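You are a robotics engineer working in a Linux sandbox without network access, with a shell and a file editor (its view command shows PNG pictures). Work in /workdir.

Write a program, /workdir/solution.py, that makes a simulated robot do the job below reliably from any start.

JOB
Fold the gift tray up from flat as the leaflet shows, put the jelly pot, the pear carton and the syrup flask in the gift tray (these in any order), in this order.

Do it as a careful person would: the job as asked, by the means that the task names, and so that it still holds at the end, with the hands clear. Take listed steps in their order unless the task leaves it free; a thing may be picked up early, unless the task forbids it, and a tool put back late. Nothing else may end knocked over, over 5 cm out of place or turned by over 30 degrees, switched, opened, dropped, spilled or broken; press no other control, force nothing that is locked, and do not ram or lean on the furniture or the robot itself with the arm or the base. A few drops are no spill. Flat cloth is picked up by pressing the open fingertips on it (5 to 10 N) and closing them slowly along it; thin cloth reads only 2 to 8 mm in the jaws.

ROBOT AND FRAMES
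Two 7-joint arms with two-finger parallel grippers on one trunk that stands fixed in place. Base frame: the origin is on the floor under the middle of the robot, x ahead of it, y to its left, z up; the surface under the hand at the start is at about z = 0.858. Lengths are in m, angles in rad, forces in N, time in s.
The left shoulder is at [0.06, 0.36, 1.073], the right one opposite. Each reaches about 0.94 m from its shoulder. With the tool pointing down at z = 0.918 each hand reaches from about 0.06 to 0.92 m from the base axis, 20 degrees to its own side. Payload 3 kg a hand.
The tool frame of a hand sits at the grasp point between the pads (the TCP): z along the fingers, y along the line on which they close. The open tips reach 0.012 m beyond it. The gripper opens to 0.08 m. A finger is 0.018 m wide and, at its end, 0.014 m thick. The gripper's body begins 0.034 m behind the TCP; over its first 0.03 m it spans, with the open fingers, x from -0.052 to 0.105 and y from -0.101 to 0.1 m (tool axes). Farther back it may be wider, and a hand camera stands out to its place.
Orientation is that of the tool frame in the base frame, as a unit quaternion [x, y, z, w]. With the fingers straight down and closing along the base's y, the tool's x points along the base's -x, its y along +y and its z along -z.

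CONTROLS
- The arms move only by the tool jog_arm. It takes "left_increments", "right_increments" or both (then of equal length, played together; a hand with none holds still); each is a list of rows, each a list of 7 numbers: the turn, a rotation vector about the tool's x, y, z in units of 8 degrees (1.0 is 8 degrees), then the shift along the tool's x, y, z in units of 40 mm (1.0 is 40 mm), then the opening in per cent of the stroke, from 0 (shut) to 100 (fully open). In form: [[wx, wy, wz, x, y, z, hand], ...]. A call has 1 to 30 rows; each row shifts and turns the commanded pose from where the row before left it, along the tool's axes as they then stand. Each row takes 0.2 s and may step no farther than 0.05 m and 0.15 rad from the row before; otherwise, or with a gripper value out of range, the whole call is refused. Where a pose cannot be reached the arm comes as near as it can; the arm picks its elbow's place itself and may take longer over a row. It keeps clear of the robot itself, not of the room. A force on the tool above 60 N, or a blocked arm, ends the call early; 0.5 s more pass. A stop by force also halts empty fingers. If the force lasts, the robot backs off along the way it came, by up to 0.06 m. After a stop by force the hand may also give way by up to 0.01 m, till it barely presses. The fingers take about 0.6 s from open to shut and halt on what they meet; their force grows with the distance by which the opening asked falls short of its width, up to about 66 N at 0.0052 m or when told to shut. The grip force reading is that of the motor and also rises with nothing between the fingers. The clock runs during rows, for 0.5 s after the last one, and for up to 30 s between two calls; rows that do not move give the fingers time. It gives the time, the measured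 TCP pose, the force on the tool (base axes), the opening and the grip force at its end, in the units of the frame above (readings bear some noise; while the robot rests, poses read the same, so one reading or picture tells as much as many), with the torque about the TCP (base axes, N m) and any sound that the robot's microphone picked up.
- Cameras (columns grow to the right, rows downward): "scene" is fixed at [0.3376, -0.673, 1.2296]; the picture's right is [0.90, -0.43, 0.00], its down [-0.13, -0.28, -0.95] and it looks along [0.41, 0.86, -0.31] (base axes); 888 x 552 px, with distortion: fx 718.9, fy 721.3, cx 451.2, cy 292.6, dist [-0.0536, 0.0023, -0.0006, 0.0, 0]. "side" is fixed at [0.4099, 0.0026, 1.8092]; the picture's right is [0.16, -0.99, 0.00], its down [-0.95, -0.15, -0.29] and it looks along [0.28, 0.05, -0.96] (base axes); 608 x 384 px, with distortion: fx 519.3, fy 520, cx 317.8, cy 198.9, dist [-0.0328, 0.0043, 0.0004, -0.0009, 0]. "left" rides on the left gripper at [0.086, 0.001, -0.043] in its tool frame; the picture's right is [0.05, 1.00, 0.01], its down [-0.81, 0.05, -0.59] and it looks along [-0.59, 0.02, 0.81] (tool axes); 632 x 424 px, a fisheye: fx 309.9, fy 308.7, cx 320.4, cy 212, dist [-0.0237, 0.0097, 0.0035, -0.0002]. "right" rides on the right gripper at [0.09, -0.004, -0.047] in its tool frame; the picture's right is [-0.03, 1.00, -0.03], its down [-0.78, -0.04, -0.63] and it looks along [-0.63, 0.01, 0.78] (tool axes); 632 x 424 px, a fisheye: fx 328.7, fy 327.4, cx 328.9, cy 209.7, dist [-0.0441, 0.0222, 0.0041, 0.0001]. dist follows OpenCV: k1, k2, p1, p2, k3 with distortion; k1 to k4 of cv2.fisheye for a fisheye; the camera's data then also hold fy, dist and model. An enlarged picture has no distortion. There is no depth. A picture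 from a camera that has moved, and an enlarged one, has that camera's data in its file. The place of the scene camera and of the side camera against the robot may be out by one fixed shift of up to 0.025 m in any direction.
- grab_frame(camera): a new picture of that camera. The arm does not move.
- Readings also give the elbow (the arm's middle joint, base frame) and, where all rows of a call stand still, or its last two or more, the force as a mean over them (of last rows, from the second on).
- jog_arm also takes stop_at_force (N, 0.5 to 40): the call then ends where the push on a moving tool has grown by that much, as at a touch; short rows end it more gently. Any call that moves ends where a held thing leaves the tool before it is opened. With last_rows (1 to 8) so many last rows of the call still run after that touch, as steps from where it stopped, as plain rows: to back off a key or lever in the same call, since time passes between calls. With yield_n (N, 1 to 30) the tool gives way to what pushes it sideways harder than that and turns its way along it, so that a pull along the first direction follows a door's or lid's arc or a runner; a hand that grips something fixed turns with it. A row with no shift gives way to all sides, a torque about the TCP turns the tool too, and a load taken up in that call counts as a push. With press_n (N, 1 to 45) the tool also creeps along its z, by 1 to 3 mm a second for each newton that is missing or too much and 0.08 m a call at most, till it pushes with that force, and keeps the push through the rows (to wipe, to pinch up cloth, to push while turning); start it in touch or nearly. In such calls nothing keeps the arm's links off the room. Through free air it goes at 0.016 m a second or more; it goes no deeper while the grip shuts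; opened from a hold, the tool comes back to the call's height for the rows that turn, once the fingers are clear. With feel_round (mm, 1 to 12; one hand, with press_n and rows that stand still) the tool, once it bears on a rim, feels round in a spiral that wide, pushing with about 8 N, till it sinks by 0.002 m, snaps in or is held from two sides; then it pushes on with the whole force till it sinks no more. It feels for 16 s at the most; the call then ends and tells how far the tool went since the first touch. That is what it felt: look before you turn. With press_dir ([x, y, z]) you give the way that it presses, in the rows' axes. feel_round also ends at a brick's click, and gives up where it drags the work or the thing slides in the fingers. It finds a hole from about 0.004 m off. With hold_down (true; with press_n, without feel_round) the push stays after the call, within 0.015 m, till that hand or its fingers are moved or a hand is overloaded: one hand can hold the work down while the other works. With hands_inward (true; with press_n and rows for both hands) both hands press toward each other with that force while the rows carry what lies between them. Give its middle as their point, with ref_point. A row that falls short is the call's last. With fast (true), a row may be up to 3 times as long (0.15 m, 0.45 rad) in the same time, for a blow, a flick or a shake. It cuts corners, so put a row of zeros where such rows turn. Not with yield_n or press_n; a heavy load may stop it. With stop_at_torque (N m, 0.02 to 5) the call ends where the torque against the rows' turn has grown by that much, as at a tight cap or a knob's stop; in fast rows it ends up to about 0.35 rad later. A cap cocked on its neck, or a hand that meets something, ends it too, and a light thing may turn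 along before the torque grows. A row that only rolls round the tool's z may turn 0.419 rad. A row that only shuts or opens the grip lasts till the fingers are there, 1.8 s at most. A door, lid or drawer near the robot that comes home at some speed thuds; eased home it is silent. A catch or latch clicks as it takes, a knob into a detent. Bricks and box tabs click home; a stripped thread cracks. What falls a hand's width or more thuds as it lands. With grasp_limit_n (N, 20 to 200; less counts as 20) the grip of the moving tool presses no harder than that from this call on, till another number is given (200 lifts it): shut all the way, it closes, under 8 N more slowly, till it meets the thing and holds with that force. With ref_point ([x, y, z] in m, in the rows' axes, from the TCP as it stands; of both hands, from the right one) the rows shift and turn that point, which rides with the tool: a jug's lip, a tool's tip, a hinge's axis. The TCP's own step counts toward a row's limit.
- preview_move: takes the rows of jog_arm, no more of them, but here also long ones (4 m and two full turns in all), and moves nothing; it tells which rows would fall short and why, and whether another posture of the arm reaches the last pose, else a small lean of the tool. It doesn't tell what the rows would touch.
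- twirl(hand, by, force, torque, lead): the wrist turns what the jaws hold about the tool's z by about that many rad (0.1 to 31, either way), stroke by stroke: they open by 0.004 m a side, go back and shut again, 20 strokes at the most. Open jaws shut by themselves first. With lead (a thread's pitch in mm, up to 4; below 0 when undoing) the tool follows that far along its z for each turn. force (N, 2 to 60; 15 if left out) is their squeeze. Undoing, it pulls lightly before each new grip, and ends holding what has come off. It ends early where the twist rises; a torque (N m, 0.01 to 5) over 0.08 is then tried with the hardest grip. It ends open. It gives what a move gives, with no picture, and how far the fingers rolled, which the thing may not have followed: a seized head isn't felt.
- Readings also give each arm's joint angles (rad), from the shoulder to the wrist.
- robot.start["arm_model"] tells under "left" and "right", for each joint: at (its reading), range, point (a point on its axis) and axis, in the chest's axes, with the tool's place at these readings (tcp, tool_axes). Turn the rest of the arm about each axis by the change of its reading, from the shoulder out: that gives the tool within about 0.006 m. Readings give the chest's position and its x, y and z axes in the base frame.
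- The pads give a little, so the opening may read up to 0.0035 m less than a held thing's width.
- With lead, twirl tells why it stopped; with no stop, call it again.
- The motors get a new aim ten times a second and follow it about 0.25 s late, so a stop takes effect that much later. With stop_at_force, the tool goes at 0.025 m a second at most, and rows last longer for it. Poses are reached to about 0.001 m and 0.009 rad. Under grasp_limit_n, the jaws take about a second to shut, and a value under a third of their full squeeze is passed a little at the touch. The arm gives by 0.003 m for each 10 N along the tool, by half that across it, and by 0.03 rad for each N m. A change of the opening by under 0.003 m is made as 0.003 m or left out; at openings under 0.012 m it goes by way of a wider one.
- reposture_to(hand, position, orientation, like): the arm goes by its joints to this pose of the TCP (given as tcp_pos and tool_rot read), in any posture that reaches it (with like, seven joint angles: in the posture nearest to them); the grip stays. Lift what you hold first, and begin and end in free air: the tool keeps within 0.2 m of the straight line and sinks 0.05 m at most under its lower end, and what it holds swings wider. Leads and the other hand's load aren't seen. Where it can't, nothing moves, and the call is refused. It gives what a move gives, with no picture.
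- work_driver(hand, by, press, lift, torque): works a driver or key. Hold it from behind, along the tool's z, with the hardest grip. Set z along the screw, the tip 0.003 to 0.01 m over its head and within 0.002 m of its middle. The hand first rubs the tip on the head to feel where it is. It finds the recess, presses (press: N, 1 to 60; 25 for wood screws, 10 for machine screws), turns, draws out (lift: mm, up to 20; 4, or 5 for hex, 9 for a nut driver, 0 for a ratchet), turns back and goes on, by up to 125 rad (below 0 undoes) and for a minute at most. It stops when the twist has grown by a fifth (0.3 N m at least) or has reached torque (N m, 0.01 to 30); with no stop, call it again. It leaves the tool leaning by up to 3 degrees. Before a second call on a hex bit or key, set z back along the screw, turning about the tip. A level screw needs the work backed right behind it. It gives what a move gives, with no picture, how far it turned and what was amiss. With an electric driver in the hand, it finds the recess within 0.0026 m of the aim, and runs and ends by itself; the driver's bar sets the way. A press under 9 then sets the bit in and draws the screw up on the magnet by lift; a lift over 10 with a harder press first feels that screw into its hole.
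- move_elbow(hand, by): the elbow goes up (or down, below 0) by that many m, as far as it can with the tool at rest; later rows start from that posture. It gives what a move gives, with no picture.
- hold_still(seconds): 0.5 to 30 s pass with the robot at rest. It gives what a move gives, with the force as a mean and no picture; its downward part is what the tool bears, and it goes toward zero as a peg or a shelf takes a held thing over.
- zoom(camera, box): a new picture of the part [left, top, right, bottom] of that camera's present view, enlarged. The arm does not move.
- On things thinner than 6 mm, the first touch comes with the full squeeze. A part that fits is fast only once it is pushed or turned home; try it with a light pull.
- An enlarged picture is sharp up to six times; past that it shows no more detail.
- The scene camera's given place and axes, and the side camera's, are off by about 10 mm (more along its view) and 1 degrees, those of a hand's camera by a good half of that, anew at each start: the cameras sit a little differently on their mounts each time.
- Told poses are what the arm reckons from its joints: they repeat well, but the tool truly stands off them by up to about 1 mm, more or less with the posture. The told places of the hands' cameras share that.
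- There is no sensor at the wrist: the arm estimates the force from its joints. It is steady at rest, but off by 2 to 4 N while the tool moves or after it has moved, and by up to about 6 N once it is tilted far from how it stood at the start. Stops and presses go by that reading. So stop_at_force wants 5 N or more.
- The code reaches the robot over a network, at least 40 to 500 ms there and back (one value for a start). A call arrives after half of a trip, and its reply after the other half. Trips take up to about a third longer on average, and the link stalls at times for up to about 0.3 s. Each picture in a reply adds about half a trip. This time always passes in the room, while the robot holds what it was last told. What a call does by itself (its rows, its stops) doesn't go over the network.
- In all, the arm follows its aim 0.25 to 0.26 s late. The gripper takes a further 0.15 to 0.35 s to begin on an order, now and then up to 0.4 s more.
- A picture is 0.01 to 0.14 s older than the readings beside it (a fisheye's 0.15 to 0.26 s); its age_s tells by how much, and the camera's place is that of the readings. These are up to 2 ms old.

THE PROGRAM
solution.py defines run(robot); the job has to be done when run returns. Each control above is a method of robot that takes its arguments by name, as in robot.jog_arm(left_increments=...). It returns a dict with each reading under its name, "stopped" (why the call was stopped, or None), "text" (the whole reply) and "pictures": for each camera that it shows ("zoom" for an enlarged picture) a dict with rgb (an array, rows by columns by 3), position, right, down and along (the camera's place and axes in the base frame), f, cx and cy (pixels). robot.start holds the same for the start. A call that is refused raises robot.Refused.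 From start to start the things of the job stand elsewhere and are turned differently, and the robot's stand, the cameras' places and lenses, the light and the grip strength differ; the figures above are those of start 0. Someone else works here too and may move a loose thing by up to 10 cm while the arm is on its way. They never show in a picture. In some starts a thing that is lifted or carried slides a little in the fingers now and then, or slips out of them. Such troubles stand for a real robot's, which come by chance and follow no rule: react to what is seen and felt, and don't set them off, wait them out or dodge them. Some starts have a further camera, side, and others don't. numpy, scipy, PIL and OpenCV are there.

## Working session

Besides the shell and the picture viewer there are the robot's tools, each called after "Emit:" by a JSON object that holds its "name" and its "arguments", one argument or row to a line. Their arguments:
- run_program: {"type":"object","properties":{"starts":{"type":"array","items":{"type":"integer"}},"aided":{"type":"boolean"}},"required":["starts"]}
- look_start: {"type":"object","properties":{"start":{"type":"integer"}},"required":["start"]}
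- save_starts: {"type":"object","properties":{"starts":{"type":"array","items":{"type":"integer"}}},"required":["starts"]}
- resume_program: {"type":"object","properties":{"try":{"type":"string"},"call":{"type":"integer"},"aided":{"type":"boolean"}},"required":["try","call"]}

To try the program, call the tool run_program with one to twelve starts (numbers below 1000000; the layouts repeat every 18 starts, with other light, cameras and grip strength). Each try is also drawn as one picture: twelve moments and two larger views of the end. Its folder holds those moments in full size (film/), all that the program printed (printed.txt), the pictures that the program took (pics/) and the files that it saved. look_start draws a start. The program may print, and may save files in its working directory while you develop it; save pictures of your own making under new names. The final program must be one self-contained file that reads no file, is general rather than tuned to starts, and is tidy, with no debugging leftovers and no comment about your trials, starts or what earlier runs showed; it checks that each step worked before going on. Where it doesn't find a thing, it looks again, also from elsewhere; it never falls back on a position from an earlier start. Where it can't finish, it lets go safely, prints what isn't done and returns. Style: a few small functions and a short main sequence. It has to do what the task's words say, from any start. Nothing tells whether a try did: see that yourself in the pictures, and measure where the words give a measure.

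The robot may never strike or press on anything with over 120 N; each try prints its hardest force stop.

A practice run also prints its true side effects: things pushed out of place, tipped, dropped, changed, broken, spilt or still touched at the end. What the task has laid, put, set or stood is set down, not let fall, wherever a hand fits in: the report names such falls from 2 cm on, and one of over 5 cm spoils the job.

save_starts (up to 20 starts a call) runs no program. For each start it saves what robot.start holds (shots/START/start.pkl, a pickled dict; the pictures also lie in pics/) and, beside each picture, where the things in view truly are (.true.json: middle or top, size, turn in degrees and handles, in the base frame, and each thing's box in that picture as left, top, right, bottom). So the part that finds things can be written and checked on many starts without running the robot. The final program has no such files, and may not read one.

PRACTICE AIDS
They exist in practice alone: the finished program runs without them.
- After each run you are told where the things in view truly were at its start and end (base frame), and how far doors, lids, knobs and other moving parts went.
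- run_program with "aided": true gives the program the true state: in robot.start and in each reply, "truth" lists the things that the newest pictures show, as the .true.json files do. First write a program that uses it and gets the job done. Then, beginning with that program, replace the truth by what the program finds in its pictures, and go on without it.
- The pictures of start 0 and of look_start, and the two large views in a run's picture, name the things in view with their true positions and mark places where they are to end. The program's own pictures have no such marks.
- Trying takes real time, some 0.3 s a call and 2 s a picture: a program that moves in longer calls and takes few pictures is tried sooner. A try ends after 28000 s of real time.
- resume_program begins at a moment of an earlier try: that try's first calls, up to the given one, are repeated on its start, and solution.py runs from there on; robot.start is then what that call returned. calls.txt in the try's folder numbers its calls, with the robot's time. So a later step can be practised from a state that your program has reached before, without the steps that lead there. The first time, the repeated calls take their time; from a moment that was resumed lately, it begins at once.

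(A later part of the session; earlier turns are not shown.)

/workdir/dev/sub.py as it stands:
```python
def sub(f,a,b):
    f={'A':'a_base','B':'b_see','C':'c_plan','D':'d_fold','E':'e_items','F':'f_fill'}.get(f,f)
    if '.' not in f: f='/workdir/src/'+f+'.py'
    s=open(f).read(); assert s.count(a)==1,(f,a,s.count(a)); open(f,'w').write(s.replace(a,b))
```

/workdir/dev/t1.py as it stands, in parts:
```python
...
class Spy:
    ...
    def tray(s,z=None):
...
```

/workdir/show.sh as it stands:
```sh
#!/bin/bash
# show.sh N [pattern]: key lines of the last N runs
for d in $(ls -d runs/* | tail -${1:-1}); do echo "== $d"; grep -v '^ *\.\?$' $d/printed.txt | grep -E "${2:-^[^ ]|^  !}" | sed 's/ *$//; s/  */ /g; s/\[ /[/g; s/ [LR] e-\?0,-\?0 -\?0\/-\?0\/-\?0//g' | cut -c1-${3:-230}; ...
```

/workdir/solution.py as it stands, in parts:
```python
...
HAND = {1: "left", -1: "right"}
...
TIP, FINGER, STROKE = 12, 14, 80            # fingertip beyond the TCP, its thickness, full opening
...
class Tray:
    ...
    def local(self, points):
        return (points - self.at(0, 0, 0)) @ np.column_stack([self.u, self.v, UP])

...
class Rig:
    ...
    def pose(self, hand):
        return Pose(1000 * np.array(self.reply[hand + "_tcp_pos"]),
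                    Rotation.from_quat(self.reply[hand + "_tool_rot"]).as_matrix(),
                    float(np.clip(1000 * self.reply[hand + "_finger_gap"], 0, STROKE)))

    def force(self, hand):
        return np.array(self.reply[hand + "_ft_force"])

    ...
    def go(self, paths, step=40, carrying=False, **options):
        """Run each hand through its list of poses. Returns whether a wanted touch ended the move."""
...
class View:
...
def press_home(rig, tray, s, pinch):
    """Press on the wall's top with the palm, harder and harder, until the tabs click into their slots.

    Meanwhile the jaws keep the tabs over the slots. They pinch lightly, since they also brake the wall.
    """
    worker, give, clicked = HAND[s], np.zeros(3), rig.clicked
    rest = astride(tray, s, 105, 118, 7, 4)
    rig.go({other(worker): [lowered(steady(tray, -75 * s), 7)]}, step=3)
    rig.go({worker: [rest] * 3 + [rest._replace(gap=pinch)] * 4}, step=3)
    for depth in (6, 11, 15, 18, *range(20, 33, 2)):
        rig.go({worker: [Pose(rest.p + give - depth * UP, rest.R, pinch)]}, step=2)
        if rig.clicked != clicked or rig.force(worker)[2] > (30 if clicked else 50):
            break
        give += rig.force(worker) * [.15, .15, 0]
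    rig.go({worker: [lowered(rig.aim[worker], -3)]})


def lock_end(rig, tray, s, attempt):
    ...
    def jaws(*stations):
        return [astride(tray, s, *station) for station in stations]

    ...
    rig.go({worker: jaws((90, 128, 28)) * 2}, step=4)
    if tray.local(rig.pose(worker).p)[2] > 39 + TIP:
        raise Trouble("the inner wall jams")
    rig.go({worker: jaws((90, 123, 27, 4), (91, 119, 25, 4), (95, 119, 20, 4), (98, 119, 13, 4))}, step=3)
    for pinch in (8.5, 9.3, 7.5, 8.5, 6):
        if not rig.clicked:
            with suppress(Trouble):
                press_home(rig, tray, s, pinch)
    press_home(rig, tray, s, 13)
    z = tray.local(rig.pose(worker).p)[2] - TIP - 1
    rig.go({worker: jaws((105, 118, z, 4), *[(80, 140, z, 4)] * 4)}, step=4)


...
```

Emit:
{"name": "resume_program", "arguments": {
  "try": "089_start4",
  "call": 139,
  "aided": true
}}

```text
start 4: the program ran to its end; ended at 447 s after 47 calls; force stops 0; side effects: none; picture: runs/096_start4/film.png
truly, at the start (base frame, m): gift tray middle [0.735, 0.206, 0.857], turned 65.0 degrees; jelly pot middle [0.551, -0.071, 0.899], turned -104.0 degrees; gift tray inside top [0.732, 0.208, 0.859], turned 65.0 degrees; pear carton middle [0.633, -0.087, 0.912], turned -139.0 degrees; syrup flask middle [0.704, -0.12, 0.931], turned -46.0 degrees; hazelnut cup middle [0.58, -0.33, 0.893], turned -176.0 degrees; gift tray right board middle [0.627, -0.096, 0.862], turned -106.0 degrees; gift tray back wall middle [0.653, 0.244, 0.857], turned to 0.0 degrees (shut 90.0, open 0.0); gift tray right back ear middle [0.713, 0.37, 0.857], turned to 0.0 degrees (shut 90.0, open 0.0); juice glass middle [0.744, 0.541, 0.898], turned 78.0 degrees; gift tray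 right outer wall middle [0.794, 0.331, 0.857], turned to 0.0 degrees (shut 90.0, open 0.0); gift tray right wall top middle [0.805, 0.355, 0.857], turned to 0.0 degrees (shut 90.0, open 0.0); gift tray left back ear middle [0.596, 0.118, 0.857], turned to 0.0 degrees (shut 90.0, open 0.0); gift tray right inner wall middle [0.816, 0.38, 0.857], turned to 0.0 degrees (shut 90.0, open 0.0); oat cup middle [0.598, -0.469, 0.893], turned -160.0 degrees; gift tray left inner wall middle [0.654, 0.032, 0.857], turned to 0.0 degrees (shut 90.0, open 0.0)
truly, at the end (base frame, m): gift tray middle [0.542, 0.31, 0.857], turned 77.0 degrees; jelly pot middle [0.551, -0.071, 0.899], turned -104.0 degrees; gift tray inside top [0.538, 0.311, 0.859], turned 77.0 degrees; pear carton middle [0.633, -0.087, 0.912], turned -139.0 degrees; syrup flask middle [0.704, -0.12, 0.931], turned -46.0 degrees; gift tray right wall top middle [0.566, 0.417, 0.905], turned to 90.2 degrees (shut 90.0, open 0.0); gift tray left wall top middle [0.518, 0.202, 0.905], turned to 87.7 degrees (shut 90.0, open 0.0); gift tray right outer wall middle [0.567, 0.42, 0.881], turned to 89.4 degrees (shut 90.0, open 0.0); gift tray left outer wall middle [0.517, 0.199, 0.881], turned to 89.4 degrees (shut 90.0, open 0.0); gift tray right inner wall middle [0.565, 0.413, 0.882], turned to 89.0 degrees (shut 90.0, open 0.0); gift tray left inner wall middle [0.518, 0.206, 0.882], turned to 91.5 degrees (shut 90.0, open 0.0); gift tray right back ear middle [0.53, 0.425, 0.88], turned to 89.6 degrees (shut 90.0, open 0.0); gift tray left back ear middle [0.481, 0.211, 0.88], turned to 89.6 degrees (shut 90.0, open 0.0); gift tray right front ear middle [0.603, 0.409, 0.88], turned to 89.6 degrees (shut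 90.0, open 0.0); gift tray left front ear middle [0.554, 0.194, 0.88], turned to 89.6 degrees (shut 90.0, open 0.0); gift tray back wall middle [0.477, 0.324, 0.881], turned to 89.4 degrees (shut 90.0, open 0.0)
truly, parts that move: gift tray back wall turns from 90 (shut) to 0 (open) degrees: 0 at the start, -0.1 to 153.3 on the way, 89.4 at the end; gift tray right back ear turns from 90 (shut) to 0 (open) degrees: 0 at the start, -50.3 to 154.9 on the way, 89.6 at the end; gift tray right outer wall turns from 90 (shut) to 0 (open) degrees: 0 at the start, 0 to 90.6 on the way, 89.4 at the end; gift tray right wall top turns from 90 (shut) to 0 (open) degrees: 0 at the start, -1.3 to 91.9 on the way, 90.2 at the end; gift tray left back ear turns from 90 (shut) to 0 (open) degrees: 0 at the start, -50.3 to 155.2 on the way, 89.6 at the end; gift tray right inner wall turns from 90 (shut) to 0 (open) degrees: 0 at the start, 0 to 125.2 on the way, 89 at the end; gift tray left inner wall turns from 90 (shut) to 0 (open) degrees: 0 at the start, 0 to 137.4 on the way, 91.5 at the end; gift tray left wall top turns from 90 (shut) to 0 (open) degrees: 0 at the start, 0 to 88.8 on the way, 87.7 at the end
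                                                                                                                                                                                                                                                                                                                                                                                                                                                                                                                                                                                                                                                                                                                                                                                                                                                                                                                                                                                                                                                                                                                                                                                                                                                                                                                                                                                                                                                                                                                                                                                                                                                                                                                                                                                                                                                                                                                                                                                                                                                                                                                                                                                                                                                                                                                                                                                                                                                                                                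                                                                                                  .
```

```bash
cd /workdir && ./show.sh 1 '.' 200
```

```text
== runs/096_start4
(540.6 310.6 -12.3 z855.9) w 0,88 L e90,90 89/90/89 R e82,81 32/3/36
E3 225..225 z58.3 F0,-2,2 g0.0/19 e81.6,81.3 31.7/3.1/35.6 H[1.2 2. ] tilt[0.1 0. ] yaw0.1
E4 225..225 z38.6 F1,-0,2 g0.0/19 e81.6,81.3 31.6/3.1/35.6 H[3.1 34.8] tilt[0.1 0. ] yaw0.1
E5 88..128 z40.1 F-1,-2,5 g39.4/0 e89.3,89.2 86.4/15.1/112.8 H[3. 33.5] tilt[-0.4 0.2] yaw-0.4
E6 89..128 z30.9 F-1,-2,6 g39.7/0 e89.3,89.3 86.9/14.1/126.2 H[3.2 33.6] tilt[-0.5 0.2] yaw-0.4
E7 95..117 z20.9 F-5,-2,11 g21.7/2 e90.2,90.2 90.7/19.8/137.4 H[3.4 33.1] tilt[-0.7 -3.5] yaw-0.9
E8 95..117 z18.5 F-4,-3,9 g21.5/2 e90.2,90.2 90.7/24.3/135.4 H[2.8 16.1] tilt[-0.6 -3.6] yaw-0.9
E9 104..114 z13.1 F-1,-5,12 g10.7/12 e90.0,90.0 90.6/50.9/124.8 H[2.9 14.2] tilt[-0.3 -3.6] yaw-0.4
E10 105..114 z9.3 F1,-3,14 g9.6/7 e90.0,90.0 90.6/57.1/121.4 H[2.5 13.9] tilt[-0. -3.6] yaw-0.8
E11 105..114 z9.0 F6,-5,22 g9.6/5 e90.0,90.0 90.5/59.2/119.4 H[2.4 13.3] tilt[-0.4 -3.3] yaw-0.8
E12 105..115 z8.5 F6,-5,27 g10.1/6 e89.7,89.7 90.1/65.3/113.2 H[2.1 13.2] tilt[-0.3 -3.2] yaw-0.8
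E13 104..115 z8.0 F4,-3,30 g10.4/8 e89.6,89.6 89.8/69.5/109.0 H[2.3 13.3] tilt[-0.3 -2.8] yaw-0.9
E14 104..115 z8.0 F2,-2,33 g10.4/8 e89.6,89.6 89.8/69.5/109.0 H[2.2 13.3] tilt[-0.5 -2.8] yaw-0.7
E15 104..115 z8.0 F1,-0,35 g10.4/8 e89.6,89.6 89.8/69.5/108.9 H[2.3 13.3] tilt[-0.5 -2.7] yaw-0.7
E16 104..115 z8.0 F3,-2,39 g10.4/8 e89.6,89.6 89.8/69.6/108.9 H[2. 13.] tilt[-0.6 -2.7] yaw-0.8
E17 104..115 z8.0 F5,-2,42 g10.4/8 e89.6,89.6 89.8/69.6/108.9 H[2. 12.8] tilt[-0.6 -2.7] yaw-0.8
E18 104..115 z8.0 F3,-2,45 g10.4/8 e89.6,89.6 89.8/69.6/108.8 H[2. 12.8] tilt[-0.7 -2.6] yaw-0.8
E19 104..115 z8.0 F1,-1,47 g10.4/8 e89.6,89.6 89.8/69.7/108.8 H[1.9 12.8] tilt[-0.7 -2.6] yaw-0.8
E20 104..115 z7.9 F3,-2,51 g10.4/8 e89.6,89.6 89.8/69.7/108.7 H[1.9 12.6] tilt[-0.7 -2.5] yaw-0.8
E21 104..115 z7.9 F0,-1,46 g10.4/8 e89.6,89.6 89.8/69.7/108.7 H[2.1 12.9] tilt[-0.6 -2.5] yaw-0.8
E22 104..115 z7.9 F1,-1,46 g10.4/8 e89.6,89.6 89.8/69.7/108.6 H[2.1 12.8] tilt[-0.7 -2.5] yaw-0.8
E23 105..115 z8.4 F-4,-1,5 g10.1/2 e89.6,89.6 90.0/69.1/110.9 H[3.2 14.2] tilt[-0.2 -3.9] yaw-1.0
E24 105..114 z7.6 F0,-3,13 g9.3/25 e89.7,89.7 90.1/73.7/106.6 H[2.8 13.9] tilt[-0.2 -3.4] yaw-0.6
E25 105..115 z7.6 F4,-5,22 g9.3/25 e89.7,89.7 90.1/73.7/106.6 H[2.3 13.2] tilt[-0.2 -3.4] yaw-0.6
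E26 105..115 z7.6 F4,-4,28 g9.3/25 e89.6,89.6 90.0/73.7/106.5 H[2.1 13.1] tilt[-0.4 -3.4] yaw-0.5
E27 105..115 z7.6 F4,-2,32 g9.3/25 e89.6,89.6 89.8/73.9/106.4 H[2. 13.] tilt[-0.4 -3.4] yaw-0.5
E28 105..115 z7.6 F2,-1,34 g9.3/25 e89.6,89.6 89.8/74.1/106.1 H[2. 13.1] tilt[-0.5 -3.3] yaw-0.5
E29 105..115 z7.5 F4,-2,38 g9.3/25 e89.6,89.6 89.8/74.8/105.4 H[1.8 12.8] tilt[-0.7 -3.2] yaw-0.5
E30 105..115 z7.4 F1,-1,39 g9.3/25 e89.6,89.6 89.7/75.7/104.6 H[2.1 13. ] tilt[-0.7 -3.1] yaw-0.5
E31 105..115 z7.2 F3,-2,42 g9.3/25 e89.6,89.6 89.7/77.1/103.2 H[1.9 12.8] tilt[-0.7 -3.1] yaw-0.6
 ! 32 heard: click, click 12.4 45.8
E32 105..115 z6.9 F5,-3,46 g9.3/25 e89.6,89.6 89.6/80.3/100.2 H[1.7 12.4] tilt[-0.7 -3. ] yaw-0.6
E33 105..115 z6.9 F-2,-0,40 g9.3/25 e89.6,89.6 89.6/80.4/100.1 H[2.1 12.9] tilt[-0.7 -3. ] yaw-0.6
E34 105..115 z6.9 F-1,-1,40 g9.3/24 e89.6,89.6 89.6/80.4/100.0 H[2.1 12.9] tilt[-0.7 -3. ] yaw-0.6
E35 105..118 z8.3 F-1,-3,2 g13.6/1 e89.6,89.6 89.4/88.5/91.2 H[3. 14.] tilt[0. -3.8] yaw-1.0
E36 104..117 z6.2 F1,-2,9 g13.3/0 e89.7,89.7 90.2/88.2/91.4 H[2.5 13.7] tilt[-0.3 -3.5] yaw-0.9
E37 104..117 z6.0 F1,-2,16 g13.3/0 e90.0,90.0 90.5/88.3/91.4 H[2.6 13.6] tilt[-0.7 -3.1] yaw-0.9
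E38 103..116 z6.0 F5,-4,23 g13.3/0 e90.1,90.1 90.6/88.5/91.4 H[1.9 13. ] tilt[-0.8 -2.9] yaw-0.9
E39 103..116 z6.0 F5,-3,27 g13.3/0 e90.1,90.1 90.6/88.5/91.4 H[1.9 13. ] tilt[-0.9 -2.7] yaw-0.9
E40 103..116 z5.9 F4,-3,30 g13.3/0 e90.1,90.0 90.6/88.6/91.4 H[2.1 13.1] tilt[-1.1 -2.6] yaw-0.7
E41 103..116 z5.9 F2,0,33 g13.3/0 e90.0,90.0 90.5/88.7/91.4 H[1.6 12.8] tilt[-1.1 -2.4] yaw-0.7
E42 103..117 z6.0 F-1,0,27 g13.3/0 e89.8,89.8 90.3/88.8/91.4 H[2.2 13.2] tilt[-0.8 -2.8] yaw-0.8
E43 80..140 z6.5 F1,-1,5 g60.0/0 e89.6,89.6 89.7/87.7/91.5 H[2.6 13.8] tilt[-0.1 -3.7] yaw-0.8
(542.0 310.0 -12.8 z855.9) w 0,89 L e90,90 89/90/89 R e90,90 89/88/92
```

```bash
cd /workdir && python3 - <<'E'
exec(open('/workdir/dev/sub.py').read())
sub('D','''    worker, give, clicked = HAND[s], np.zeros(3), rig.clicked
''','''    worker, give = HAND[s], np.zeros(3)
''')
sub('D','''        if rig.clicked != clicked or rig.force(worker)[2] > (30 if clicked else 50):''','''        if rig.clicked or rig.force(worker)[2] > 50:''')
sub('D','''    press_home(rig, tray, s, 13)
    z = tray.local(rig.pose(worker).p)[2] - TIP - 1
    rig.go({worker: jaws((105, 118, z, 4), *[(80, 140, z, 4)] * 4)}, step=4)
''','''    rig.go({worker: jaws(*[(105, 118, 7, 4)] * 3, *[(80, 140, 7, 4)] * 4)}, step=3)
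''')
E
cat src/*.py dev/t1.py dev/t5.py > solution.py
```

```text
(no output)
```

Emit:
{"name": "run_program", "arguments": {
  "starts": [0,2,4,5,6,7],
  "aided": true
}}

```text
start 0: the program ran to its end; ended at 617 s after 243 calls; force stops 0; side effects: none; picture: runs/097_start0/film.png
truly, at the start (base frame, m): gift tray middle [0.638, 0.159, 0.859], turned -42.0 degrees; jelly pot middle [0.517, -0.149, 0.901], turned -99.0 degrees; gift tray inside top [0.641, 0.162, 0.861], turned -42.0 degrees; pear carton middle [0.591, -0.2, 0.915], turned 162.0 degrees; syrup flask middle [0.667, -0.227, 0.931], turned -177.0 degrees; gift tray left back ear middle [0.596, 0.319, 0.859], turned to 0.0 degrees (shut 90.0, open 0.0); gift tray left inner wall middle [0.497, 0.288, 0.859], turned to 0.0 degrees (shut 90.0, open 0.0); gift tray left wall top middle [0.517, 0.27, 0.859], turned to 0.0 degrees (shut 90.0, open 0.0); gift tray left outer wall middle [0.537, 0.252, 0.859], turned to 0.0 degrees (shut 90.0, open 0.0); gift tray right board middle [0.598, -0.188, 0.864], turned -113.0 degrees; hazelnut cup middle [0.559, -0.398, 0.896], turned -132.0 degrees; gift tray left front ear middle [0.475, 0.187, 0.859], turned to 0.0 degrees (shut 90.0, open 0.0); juice glass middle [0.688, 0.466, 0.901], turned 84.0 degrees; gift tray back wall middle [0.7, 0.226, 0.859], turned to 0.0 degrees (shut 90.0, open 0.0); gift tray front wall middle [0.577, 0.092, 0.859], turned to 0.0 degrees (shut 90.0, open 0.0); juice glass middle [0.699, 0.566, 0.901], turned 84.0 degrees
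truly, at the end (base frame, m): gift tray middle [0.512, 0.18, 0.859], turned -89.0 degrees; jelly pot middle [0.513, 0.115, 0.892], turned -38.0 degrees; gift tray inside top [0.516, 0.18, 0.861], turned -89.0 degrees; pear carton middle [0.534, 0.238, 0.906], turned -89.0 degrees; syrup flask middle [0.489, 0.173, 0.922], turned -145.0 degrees; gift tray left wall top middle [0.51, 0.29, 0.908], turned to 86.2 degrees (shut 90.0, open 0.0); gift tray left inner wall middle [0.51, 0.286, 0.884], turned to 93.0 degrees (shut 90.0, open 0.0); gift tray left outer wall middle [0.51, 0.293, 0.884], turned to 89.4 degrees (shut 90.0, open 0.0); gift tray left back ear middle [0.548, 0.29, 0.883], turned to 89.6 degrees (shut 90.0, open 0.0); gift tray left front ear middle [0.473, 0.289, 0.883], turned to 89.6 degrees (shut 90.0, open 0.0); gift tray back wall middle [0.579, 0.181, 0.884], turned to 89.3 degrees (shut 90.0, open 0.0); gift tray front wall middle [0.445, 0.179, 0.884], turned to 89.3 degrees (shut 90.0, open 0.0); gift tray right board middle [0.598, -0.188, 0.864], turned -113.0 degrees; gift tray right wall top middle [0.514, 0.07, 0.908], turned to 86.2 degrees (shut 90.0, open 0.0); gift tray right inner wall middle [0.514, 0.073, 0.884], turned to 92.9 degrees (shut 90.0, open 0.0); gift tray right outer wall middle [0.514, 0.066, 0.884], turned to 89.4 degrees (shut 90.0, open 0.0)
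truly, parts that move: gift tray left back ear turns from 90 (shut) to 0 (open) degrees: 0 at the start, -74.6 to 156.1 on the way, 89.6 at the end; gift tray left inner wall turns from 90 (shut) to 0 (open) degrees: 0 at the start, 0 to 128.4 on the way, 93 at the end; gift tray left wall top turns from 90 (shut) to 0 (open) degrees: 0 at the start, 0 to 89.1 on the way, 86.2 at the end; gift tray left outer wall turns from 90 (shut) to 0 (open) degrees: 0 at the start, -0.1 to 90.5 on the way, 89.4 at the end; gift tray left front ear turns from 90 (shut) to 0 (open) degrees: 0 at the start, -78.9 to 155.9 on the way, 89.6 at the end; gift tray back wall turns from 90 (shut) to 0 (open) degrees: 0 at the start, -0.1 to 159.7 on the way, 89.3 at the end; gift tray front wall turns from 90 (shut) to 0 (open) degrees: 0 at the start, -0.1 to 161.4 on the way, 89.3 at the end; gift tray right front ear turns from 90 (shut) to 0 (open) degrees: 0 at the start, -78.9 to 156.3 on the way, 89.6 at the end
                                                                                                                                                                                                                                                                                                                                                                                                                                                                                                                                                                                                                                                                                                                                                                                                                                                                                                                                                                                                                                                                                                                                                                                                                                                                                                                                                                                                                                        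                                                                                                                                                                                                                                                                                                                                                                                                                                                                                                                                                                                                                                                                                                                                                                                                                                                                                                                                                                                                                                                                                                                                                          .

start 2: the program ran to its end; ended at 360 s after 146 calls; force stops 4, the hardest at 107 N; side effects: none; picture: runs/097_start2/film.png
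truly, at the start (base frame, m): gift tray middle [0.557, 0.203, 0.857], turned 92.0 degrees; jelly pot middle [0.495, -0.166, 0.898], turned 3.0 degrees; gift tray inside top [0.553, 0.203, 0.858], turned 92.0 degrees; pear carton middle [0.581, -0.178, 0.91], turned -6.0 degrees; syrup flask middle [0.669, -0.157, 0.932], turned 120.0 degrees; hazelnut cup middle [0.581, -0.334, 0.893], turned -138.0 degrees; gift tray right board middle [0.575, -0.169, 0.861], turned -91.0 degrees; muesli bowl middle [0.787, -0.409, 0.883], turned 51.0 degrees; oat cup middle [0.555, -0.445, 0.893], turned -84.0 degrees; gift tray right back ear middle [0.464, 0.339, 0.857], turned to 0.0 degrees (shut 90.0, open 0.0); gift tray back wall middle [0.467, 0.2, 0.857], turned to 0.0 degrees (shut 90.0, open 0.0); gift tray leaflet middle [0.876, -0.017, 0.988], turned -98.0 degrees; gift tray right outer wall middle [0.553, 0.34, 0.857], turned to 0.0 degrees (shut 90.0, open 0.0); gift tray left inner wall middle [0.563, 0.011, 0.857], turned to 0.0 degrees (shut 90.0, open 0.0); gift tray right wall top middle [0.552, 0.368, 0.857], turned to 0.0 degrees (shut 90.0, open 0.0); gift tray right inner wall middle [0.551, 0.395, 0.857], turned to 0.0 degrees (shut 90.0, open 0.0)
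truly, at the end (base frame, m): gift tray middle [0.53, 0.211, 0.857], turned 88.0 degrees; jelly pot middle [0.495, -0.166, 0.898], turned 3.0 degrees; gift tray inside top [0.526, 0.211, 0.858], turned 88.0 degrees; pear carton middle [0.581, -0.178, 0.91], turned -6.0 degrees; syrup flask middle [0.669, -0.157, 0.932], turned 120.0 degrees; gift tray right wall top middle [0.534, 0.321, 0.905], turned to 80.8 degrees (shut 90.0, open 0.0); gift tray right inner wall middle [0.534, 0.317, 0.882], turned to 98.3 degrees (shut 90.0, open 0.0); gift tray right outer wall middle [0.534, 0.325, 0.881], turned to 89.5 degrees (shut 90.0, open 0.0); gift tray right back ear middle [0.496, 0.322, 0.881], turned to 89.6 degrees (shut 90.0, open 0.0); gift tray left back ear middle [0.488, 0.098, 0.881], turned to 80.6 degrees (shut 90.0, open 0.0); gift tray left front ear middle [0.565, 0.094, 0.881], turned to 78.9 degrees (shut 90.0, open 0.0); gift tray right front ear middle [0.572, 0.32, 0.881], turned to 89.6 degrees (shut 90.0, open 0.0); gift tray left outer wall middle [0.525, 0.074, 0.857], turned to 0.2 degrees (shut 90.0, open 0.0); gift tray left wall top middle [0.524, 0.046, 0.857], turned to -0.0 degrees (shut 90.0, open 0.0); gift tray left inner wall middle [0.524, 0.019, 0.857], turned to -0.0 degrees (shut 90.0, open 0.0); gift tray back wall middle [0.463, 0.213, 0.881], turned to 88.0 degrees (shut 90.0, open 0.0)
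truly, parts that move: gift tray right back ear turns from 90 (shut) to 0 (open) degrees: 0 at the start, -78.9 to 157.1 on the way, 89.6 at the end; gift tray back wall turns from 90 (shut) to 0 (open) degrees: 0 at the start, -0.1 to 161.5 on the way, 88 at the end; gift tray right outer wall turns from 90 (shut) to 0 (open) degrees: 0 at the start, -0.1 to 90.6 on the way, 89.5 at the end; gift tray left inner wall turns from 90 (shut) to 0 (open) degrees: 0 at the start, 0 to 0 on the way, -0 at the end; gift tray right wall top turns from 90 (shut) to 0 (open) degrees: 0 at the start, 0 to 81.5 on the way, 80.8 at the end; gift tray right inner wall turns from 90 (shut) to 0 (open) degrees: 0 at the start, 0 to 131.7 on the way, 98.3 at the end; gift tray left back ear turns from 90 (shut) to 0 (open) degrees: 0 at the start, -78.9 to 158.2 on the way, 80.6 at the end; gift tray left wall top turns from 90 (shut) to 0 (open) degrees: 0 at the start, 0 to 0 on the way, -0 at the end
                                                                                                                                                                                                                                                                                                                                                                                                                                                                                                                                                                                                                                                                                                                                                                                                                                                                                                                                                                                                                                                                                                                                                                                                                                                                                                                                                                                                                                                     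                                                                                                                                                                                                                                                                                                                                                                                                                                                                                                                                                                                                                                                                                                                                                                                                                                                                                                                                                                                                                                                                                                                                             .

start 4: the program ran to its end; ended at 602 s after 247 calls; force stops 0; side effects: none; picture: runs/097_start4/film.png
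truly, at the start (base frame, m): gift tray middle [0.735, 0.206, 0.857], turned 65.0 degrees; jelly pot middle [0.551, -0.071, 0.899], turned -104.0 degrees; gift tray inside top [0.732, 0.208, 0.859], turned 65.0 degrees; pear carton middle [0.633, -0.087, 0.912], turned -139.0 degrees; syrup flask middle [0.704, -0.12, 0.931], turned -46.0 degrees; hazelnut cup middle [0.58, -0.33, 0.893], turned -176.0 degrees; gift tray right board middle [0.627, -0.096, 0.862], turned -106.0 degrees; gift tray back wall middle [0.653, 0.244, 0.857], turned to 0.0 degrees (shut 90.0, open 0.0); gift tray right back ear middle [0.713, 0.37, 0.857], turned to 0.0 degrees (shut 90.0, open 0.0); juice glass middle [0.744, 0.541, 0.898], turned 78.0 degrees; gift tray right outer wall middle [0.794, 0.331, 0.857], turned to 0.0 degrees (shut 90.0, open 0.0); gift tray right wall top middle [0.805, 0.355, 0.857], turned to 0.0 degrees (shut 90.0, open 0.0); gift tray left back ear middle [0.596, 0.118, 0.857], turned to 0.0 degrees (shut 90.0, open 0.0); gift tray right inner wall middle [0.816, 0.38, 0.857], turned to 0.0 degrees (shut 90.0, open 0.0); oat cup middle [0.598, -0.469, 0.893], turned -160.0 degrees; gift tray left inner wall middle [0.654, 0.032, 0.857], turned to 0.0 degrees (shut 90.0, open 0.0)
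truly, at the end (base frame, m): gift tray middle [0.506, 0.183, 0.857], turned 77.0 degrees; jelly pot middle [0.493, 0.122, 0.889], turned -57.0 degrees; gift tray inside top [0.502, 0.184, 0.858], turned 77.0 degrees; pear carton middle [0.541, 0.235, 0.902], turned -14.0 degrees; syrup flask middle [0.485, 0.189, 0.921], turned -30.0 degrees; gift tray right wall top middle [0.531, 0.291, 0.905], turned to 84.4 degrees (shut 90.0, open 0.0); gift tray right inner wall middle [0.53, 0.287, 0.882], turned to 94.7 degrees (shut 90.0, open 0.0); gift tray right outer wall middle [0.531, 0.294, 0.881], turned to 89.4 degrees (shut 90.0, open 0.0); gift tray right back ear middle [0.494, 0.299, 0.88], turned to 89.6 degrees (shut 90.0, open 0.0); gift tray right front ear middle [0.567, 0.282, 0.88], turned to 89.6 degrees (shut 90.0, open 0.0); gift tray back wall middle [0.441, 0.198, 0.881], turned to 89.4 degrees (shut 90.0, open 0.0); gift tray front wall middle [0.571, 0.168, 0.881], turned to 89.4 degrees (shut 90.0, open 0.0); gift tray right board middle [0.627, -0.096, 0.862], turned -106.0 degrees; gift tray left wall top middle [0.481, 0.076, 0.906], turned to 79.9 degrees (shut 90.0, open 0.0); gift tray left inner wall middle [0.482, 0.08, 0.883], turned to 99.1 degrees (shut 90.0, open 0.0); gift tray left front ear middle [0.518, 0.068, 0.88], turned to 89.6 degrees (shut 90.0, open 0.0)
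truly, parts that move: gift tray back wall turns from 90 (shut) to 0 (open) degrees: 0 at the start, -0.1 to 160.5 on the way, 89.4 at the end; gift tray right back ear turns from 90 (shut) to 0 (open) degrees: 0 at the start, -76.8 to 156.4 on the way, 89.6 at the end; gift tray right outer wall turns from 90 (shut) to 0 (open) degrees: 0 at the start, -0.1 to 90.5 on the way, 89.4 at the end; gift tray right wall top turns from 90 (shut) to 0 (open) degrees: 0 at the start, 0 to 84.7 on the way, 84.4 at the end; gift tray left back ear turns from 90 (shut) to 0 (open) degrees: 0 at the start, -76.8 to 156.3 on the way, 89.6 at the end; gift tray right inner wall turns from 90 (shut) to 0 (open) degrees: 0 at the start, 0 to 127.7 on the way, 94.7 at the end; gift tray left inner wall turns from 90 (shut) to 0 (open) degrees: 0 at the start, 0 to 137.8 on the way, 99.1 at the end; gift tray left wall top turns from 90 (shut) to 0 (open) degrees: 0 at the start, 0 to 80.5 on the way, 79.9 at the end
                                                                                                                                                                                                                                                                                                                                                                                                                                                                                                                                                                                                                                                                                                                                                                                                                                                                                                                                                                                                                                                                                                                                                                                                                                                                                                                                                                                                                                        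                                                                                                                                                                                                                                                                                                                                                                                                                                                                                                                                                                                                                                                                                                                                                                                                                                                                                                                                                                                                                                                                                                                                                          .

start 5: the program ran to its end; ended at 568 s after 242 calls; force stops 0; side effects: none; picture: runs/097_start5/film.png
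truly, at the start (base frame, m): gift tray middle [0.67, 0.102, 0.871], turned 94.0 degrees; jelly pot middle [0.564, -0.212, 0.914], turned 150.0 degrees; gift tray inside top [0.666, 0.101, 0.873], turned 94.0 degrees; pear carton middle [0.657, -0.214, 0.923], turned -132.0 degrees; syrup flask middle [0.739, -0.205, 0.951], turned -110.0 degrees; hazelnut cup middle [0.639, -0.376, 0.907], turned -100.0 degrees; gift tray right back ear middle [0.572, 0.235, 0.871], turned to 0.0 degrees (shut 90.0, open 0.0); gift tray back wall middle [0.579, 0.096, 0.871], turned to 0.0 degrees (shut 90.0, open 0.0); gift tray right outer wall middle [0.661, 0.239, 0.871], turned to 0.0 degrees (shut 90.0, open 0.0); gift tray right wall top middle [0.66, 0.266, 0.871], turned to 0.0 degrees (shut 90.0, open 0.0); gift tray right board middle [0.649, -0.21, 0.875], turned -94.0 degrees; gift tray right inner wall middle [0.658, 0.293, 0.871], turned to 0.0 degrees (shut 90.0, open 0.0); gift tray right front ear middle [0.75, 0.246, 0.871], turned to 0.0 degrees (shut 90.0, open 0.0); gift tray front wall middle [0.76, 0.107, 0.871], turned to 0.0 degrees (shut 90.0, open 0.0); gift tray left back ear middle [0.589, -0.043, 0.871], turned to 0.0 degrees (shut 90.0, open 0.0); juice glass middle [0.684, 0.436, 0.912], turned 86.0 degrees
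truly, at the end (base frame, m): gift tray middle [0.544, 0.178, 0.871], turned 81.0 degrees; jelly pot middle [0.536, 0.122, 0.906], turned -143.0 degrees; gift tray inside top [0.54, 0.179, 0.873], turned 81.0 degrees; pear carton middle [0.576, 0.235, 0.915], turned -99.0 degrees; syrup flask middle [0.523, 0.184, 0.943], turned -88.0 degrees; gift tray right wall top middle [0.561, 0.287, 0.919], turned to 86.8 degrees (shut 90.0, open 0.0); gift tray right inner wall middle [0.56, 0.283, 0.896], turned to 92.3 degrees (shut 90.0, open 0.0); gift tray right outer wall middle [0.561, 0.29, 0.895], turned to 89.4 degrees (shut 90.0, open 0.0); gift tray right back ear middle [0.524, 0.293, 0.894], turned to 89.6 degrees (shut 90.0, open 0.0); gift tray back wall middle [0.478, 0.188, 0.895], turned to 89.4 degrees (shut 90.0, open 0.0); gift tray front wall middle [0.61, 0.168, 0.895], turned to 89.4 degrees (shut 90.0, open 0.0); gift tray right board middle [0.649, -0.21, 0.875], turned -94.0 degrees; gift tray left wall top middle [0.527, 0.069, 0.919], turned to 88.7 degrees (shut 90.0, open 0.0); gift tray left inner wall middle [0.528, 0.073, 0.896], turned to 90.4 degrees (shut 90.0, open 0.0); gift tray left outer wall middle [0.527, 0.066, 0.895], turned to 89.4 degrees (shut 90.0, open 0.0); gift tray left back ear middle [0.49, 0.075, 0.894], turned to 89.6 degrees (shut 90.0, open 0.0)
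truly, parts that move: gift tray right back ear turns from 90 (shut) to 0 (open) degrees: 0 at the start, -77.6 to 159.3 on the way, 89.6 at the end; gift tray back wall turns from 90 (shut) to 0 (open) degrees: 0 at the start, -0.1 to 160.8 on the way, 89.4 at the end; gift tray right outer wall turns from 90 (shut) to 0 (open) degrees: 0 at the start, -0.1 to 90.6 on the way, 89.4 at the end; gift tray right wall top turns from 90 (shut) to 0 (open) degrees: 0 at the start, 0 to 88.2 on the way, 86.8 at the end; gift tray right inner wall turns from 90 (shut) to 0 (open) degrees: 0 at the start, 0 to 127.4 on the way, 92.3 at the end; gift tray right front ear turns from 90 (shut) to 0 (open) degrees: 0 at the start, -75.6 to 155.4 on the way, 89.6 at the end; gift tray front wall turns from 90 (shut) to 0 (open) degrees: 0 at the start, -0.1 to 160 on the way, 89.4 at the end; gift tray left back ear turns from 90 (shut) to 0 (open) degrees: 0 at the start, -77.6 to 159.8 on the way, 89.6 at the end
                                                                                                                                                                                                                                                                                                                                                                                                                                                                                                                                                                                                                                                                                                                                                                                                                                                                                                                                                                                                                                                                                                                                                                                                                                                                                                                                                                                                                                     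                                                                                                                                                                                                                                                                                                                                                                                                                                                                                                                                                                                                                                                                                                                                                                                                                                                                                                                                                                                                                                                                                                                                                             .

start 6: the program ran to its end; ended at 573 s after 258 calls; force stops 0; side effects: none; picture: runs/097_start6/film.png
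truly, at the start (base frame, m): gift tray middle [0.619, 0.161, 0.857], turned 113.0 degrees; jelly pot middle [0.578, -0.159, 0.9], turned 33.0 degrees; gift tray inside top [0.616, 0.16, 0.859], turned 113.0 degrees; pear carton middle [0.68, -0.136, 0.908], turned -11.0 degrees; syrup flask middle [0.752, -0.102, 0.928], turned 55.0 degrees; gift tray right board middle [0.669, -0.132, 0.862], turned -75.0 degrees; gift tray left back ear middle [0.59, -0.002, 0.857], turned to 0.0 degrees (shut 90.0, open 0.0); gift tray left inner wall middle [0.693, -0.016, 0.857], turned to 0.0 degrees (shut 90.0, open 0.0); hazelnut cup middle [0.647, -0.331, 0.894], turned -146.0 degrees; gift tray left wall top middle [0.683, 0.009, 0.857], turned to 0.0 degrees (shut 90.0, open 0.0); gift tray left outer wall middle [0.672, 0.034, 0.857], turned to 0.0 degrees (shut 90.0, open 0.0); gift tray right back ear middle [0.483, 0.255, 0.857], turned to 0.0 degrees (shut 90.0, open 0.0); gift tray right outer wall middle [0.567, 0.288, 0.857], turned to 0.0 degrees (shut 90.0, open 0.0); gift tray right wall top middle [0.556, 0.313, 0.857], turned to 0.0 degrees (shut 90.0, open 0.0); gift tray right inner wall middle [0.546, 0.338, 0.857], turned to 0.0 degrees (shut 90.0, open 0.0); gift tray back wall middle [0.536, 0.126, 0.857], turned to 0.0 degrees (shut 90.0, open 0.0)
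truly, at the end (base frame, m): gift tray middle [0.532, 0.179, 0.857], turned 84.0 degrees; jelly pot middle [0.538, 0.233, 0.891], turned 101.0 degrees; gift tray inside top [0.528, 0.18, 0.859], turned 84.0 degrees; pear carton middle [0.525, 0.121, 0.899], turned 84.0 degrees; syrup flask middle [0.508, 0.181, 0.92], turned 79.0 degrees; gift tray right wall top middle [0.544, 0.289, 0.905], turned to 87.7 degrees (shut 90.0, open 0.0); gift tray right inner wall middle [0.543, 0.285, 0.882], turned to 91.4 degrees (shut 90.0, open 0.0); gift tray right outer wall middle [0.544, 0.292, 0.881], turned to 89.4 degrees (shut 90.0, open 0.0); gift tray right back ear middle [0.506, 0.293, 0.88], turned to 89.6 degrees (shut 90.0, open 0.0); gift tray back wall middle [0.466, 0.186, 0.881], turned to 89.4 degrees (shut 90.0, open 0.0); gift tray front wall middle [0.598, 0.172, 0.881], turned to 89.4 degrees (shut 90.0, open 0.0); gift tray right board middle [0.669, -0.132, 0.862], turned -75.0 degrees; gift tray left wall top middle [0.521, 0.069, 0.905], turned to 88.0 degrees (shut 90.0, open 0.0); gift tray left inner wall middle [0.521, 0.073, 0.882], turned to 91.2 degrees (shut 90.0, open 0.0); gift tray left outer wall middle [0.52, 0.066, 0.881], turned to 89.4 degrees (shut 90.0, open 0.0); gift tray left back ear middle [0.483, 0.074, 0.88], turned to 89.6 degrees (shut 90.0, open 0.0)
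truly, parts that move: gift tray left back ear turns from 90 (shut) to 0 (open) degrees: 0 at the start, -78.9 to 158.9 on the way, 89.6 at the end; gift tray left inner wall turns from 90 (shut) to 0 (open) degrees: 0 at the start, 0 to 135.5 on the way, 91.2 at the end; gift tray left wall top turns from 90 (shut) to 0 (open) degrees: 0 at the start, 0 to 89.5 on the way, 88 at the end; gift tray left outer wall turns from 90 (shut) to 0 (open) degrees: 0 at the start, -0.1 to 90.7 on the way, 89.4 at the end; gift tray right back ear turns from 90 (shut) to 0 (open) degrees: 0 at the start, -78.9 to 161.6 on the way, 89.6 at the end; gift tray right outer wall turns from 90 (shut) to 0 (open) degrees: 0 at the start, -0.1 to 90.6 on the way, 89.4 at the end; gift tray right wall top turns from 90 (shut) to 0 (open) degrees: 0 at the start, 0 to 89.3 on the way, 87.7 at the end; gift tray right inner wall turns from 90 (shut) to 0 (open) degrees: 0 at the start, 0 to 129.3 on the way, 91.4 at the end
                                                                                                                                                                                                                                                                                                                                                                                                                                                                                                                                                                                                                                                                                                                                                                                                                                                                                                                                                                                                                                                                                                                                                                                                                                                                                                                                                                                                                                     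                                                                                                                                                                                                                                                                                                                                                                                                                                                                                                                                                                                                                                                                                                                                                                                                                                                                                                                                                                                                                                                                                                                                                             .

start 7: the program ran to its end; ended at 545 s after 243 calls; force stops 0; side effects: none; picture: runs/097_start7/film.png
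truly, at the start (base frame, m): gift tray middle [0.604, 0.211, 0.867], turned 82.0 degrees; jelly pot middle [0.517, -0.115, 0.908], turned -81.0 degrees; gift tray inside top [0.6, 0.212, 0.869], turned 82.0 degrees; pear carton middle [0.618, -0.134, 0.919], turned 126.0 degrees; syrup flask middle [0.692, -0.144, 0.941], turned 20.0 degrees; gift tray right board middle [0.612, -0.121, 0.871], turned -98.0 degrees; hazelnut cup middle [0.541, -0.269, 0.903], turned -106.0 degrees; gift tray left inner wall middle [0.578, 0.021, 0.867], turned to 0.0 degrees (shut 90.0, open 0.0); gift tray left wall top middle [0.582, 0.048, 0.867], turned to 0.0 degrees (shut 90.0, open 0.0); gift tray left outer wall middle [0.585, 0.075, 0.867], turned to 0.0 degrees (shut 90.0, open 0.0); gift tray left back ear middle [0.497, 0.085, 0.867], turned to 0.0 degrees (shut 90.0, open 0.0); gift tray left front ear middle [0.674, 0.061, 0.867], turned to 0.0 degrees (shut 90.0, open 0.0); gift tray back wall middle [0.514, 0.223, 0.867], turned to 0.0 degrees (shut 90.0, open 0.0); gift tray right back ear middle [0.534, 0.361, 0.867], turned to 0.0 degrees (shut 90.0, open 0.0); gift tray right outer wall middle [0.623, 0.347, 0.867], turned to 0.0 degrees (shut 90.0, open 0.0); gift tray right wall top middle [0.626, 0.374, 0.867], turned to 0.0 degrees (shut 90.0, open 0.0)
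truly, at the end (base frame, m): gift tray middle [0.5, 0.18, 0.867], turned 81.0 degrees; jelly pot middle [0.49, 0.113, 0.899], turned 0.0 degrees; gift tray inside top [0.496, 0.18, 0.869], turned 81.0 degrees; pear carton middle [0.478, 0.179, 0.911], turned 171.0 degrees; syrup flask middle [0.52, 0.236, 0.933], turned 41.0 degrees; gift tray right wall top middle [0.517, 0.289, 0.916], turned to 82.5 degrees (shut 90.0, open 0.0); gift tray right inner wall middle [0.516, 0.285, 0.892], turned to 96.6 degrees (shut 90.0, open 0.0); gift tray right outer wall middle [0.517, 0.292, 0.891], turned to 89.4 degrees (shut 90.0, open 0.0); gift tray right back ear middle [0.48, 0.294, 0.89], turned to 89.6 degrees (shut 90.0, open 0.0); gift tray right front ear middle [0.554, 0.283, 0.89], turned to 89.6 degrees (shut 90.0, open 0.0); gift tray back wall middle [0.434, 0.19, 0.891], turned to 89.3 degrees (shut 90.0, open 0.0); gift tray front wall middle [0.566, 0.17, 0.891], turned to 89.3 degrees (shut 90.0, open 0.0); gift tray right board middle [0.612, -0.121, 0.871], turned -98.0 degrees; gift tray left wall top middle [0.483, 0.071, 0.915], turned to 88.5 degrees (shut 90.0, open 0.0); gift tray left inner wall middle [0.483, 0.075, 0.892], turned to 90.6 degrees (shut 90.0, open 0.0); gift tray left outer wall middle [0.482, 0.068, 0.891], turned to 89.4 degrees (shut 90.0, open 0.0)
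truly, parts that move: gift tray left inner wall turns from 90 (shut) to 0 (open) degrees: 0 at the start, 0 to 136.1 on the way, 90.6 at the end; gift tray left wall top turns from 90 (shut) to 0 (open) degrees: 0 at the start, 0 to 88.5 on the way, 88.5 at the end; gift tray left outer wall turns from 90 (shut) to 0 (open) degrees: 0 at the start, -0.1 to 90.7 on the way, 89.4 at the end; gift tray left back ear turns from 90 (shut) to 0 (open) degrees: 0 at the start, -78.9 to 156.2 on the way, 89.6 at the end; gift tray left front ear turns from 90 (shut) to 0 (open) degrees: 0 at the start, -66.2 to 154.9 on the way, 89.6 at the end; gift tray back wall turns from 90 (shut) to 0 (open) degrees: 0 at the start, -0.1 to 161.6 on the way, 89.3 at the end; gift tray right back ear turns from 90 (shut) to 0 (open) degrees: 0 at the start, -78.9 to 156.7 on the way, 89.6 at the end; gift tray right outer wall turns from 90 (shut) to 0 (open) degrees: 0 at the start, -0.1 to 90.6 on the way, 89.4 at the end
                                                                                                                                                                                                                                                                                                                                                                                                                                                                                                                                                                                                                                                                                                                                                                                                                                                                                                                                                                                                                                                                                                                                                                                                                                                                                                                                                                                                                                  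                                                                                                                                                                                                                                                                                                                                                                                                                                                                                                                                                                                                                                                                                                                                                                                                                                                                                                                                                                                                                                                                                                                                                                .
```

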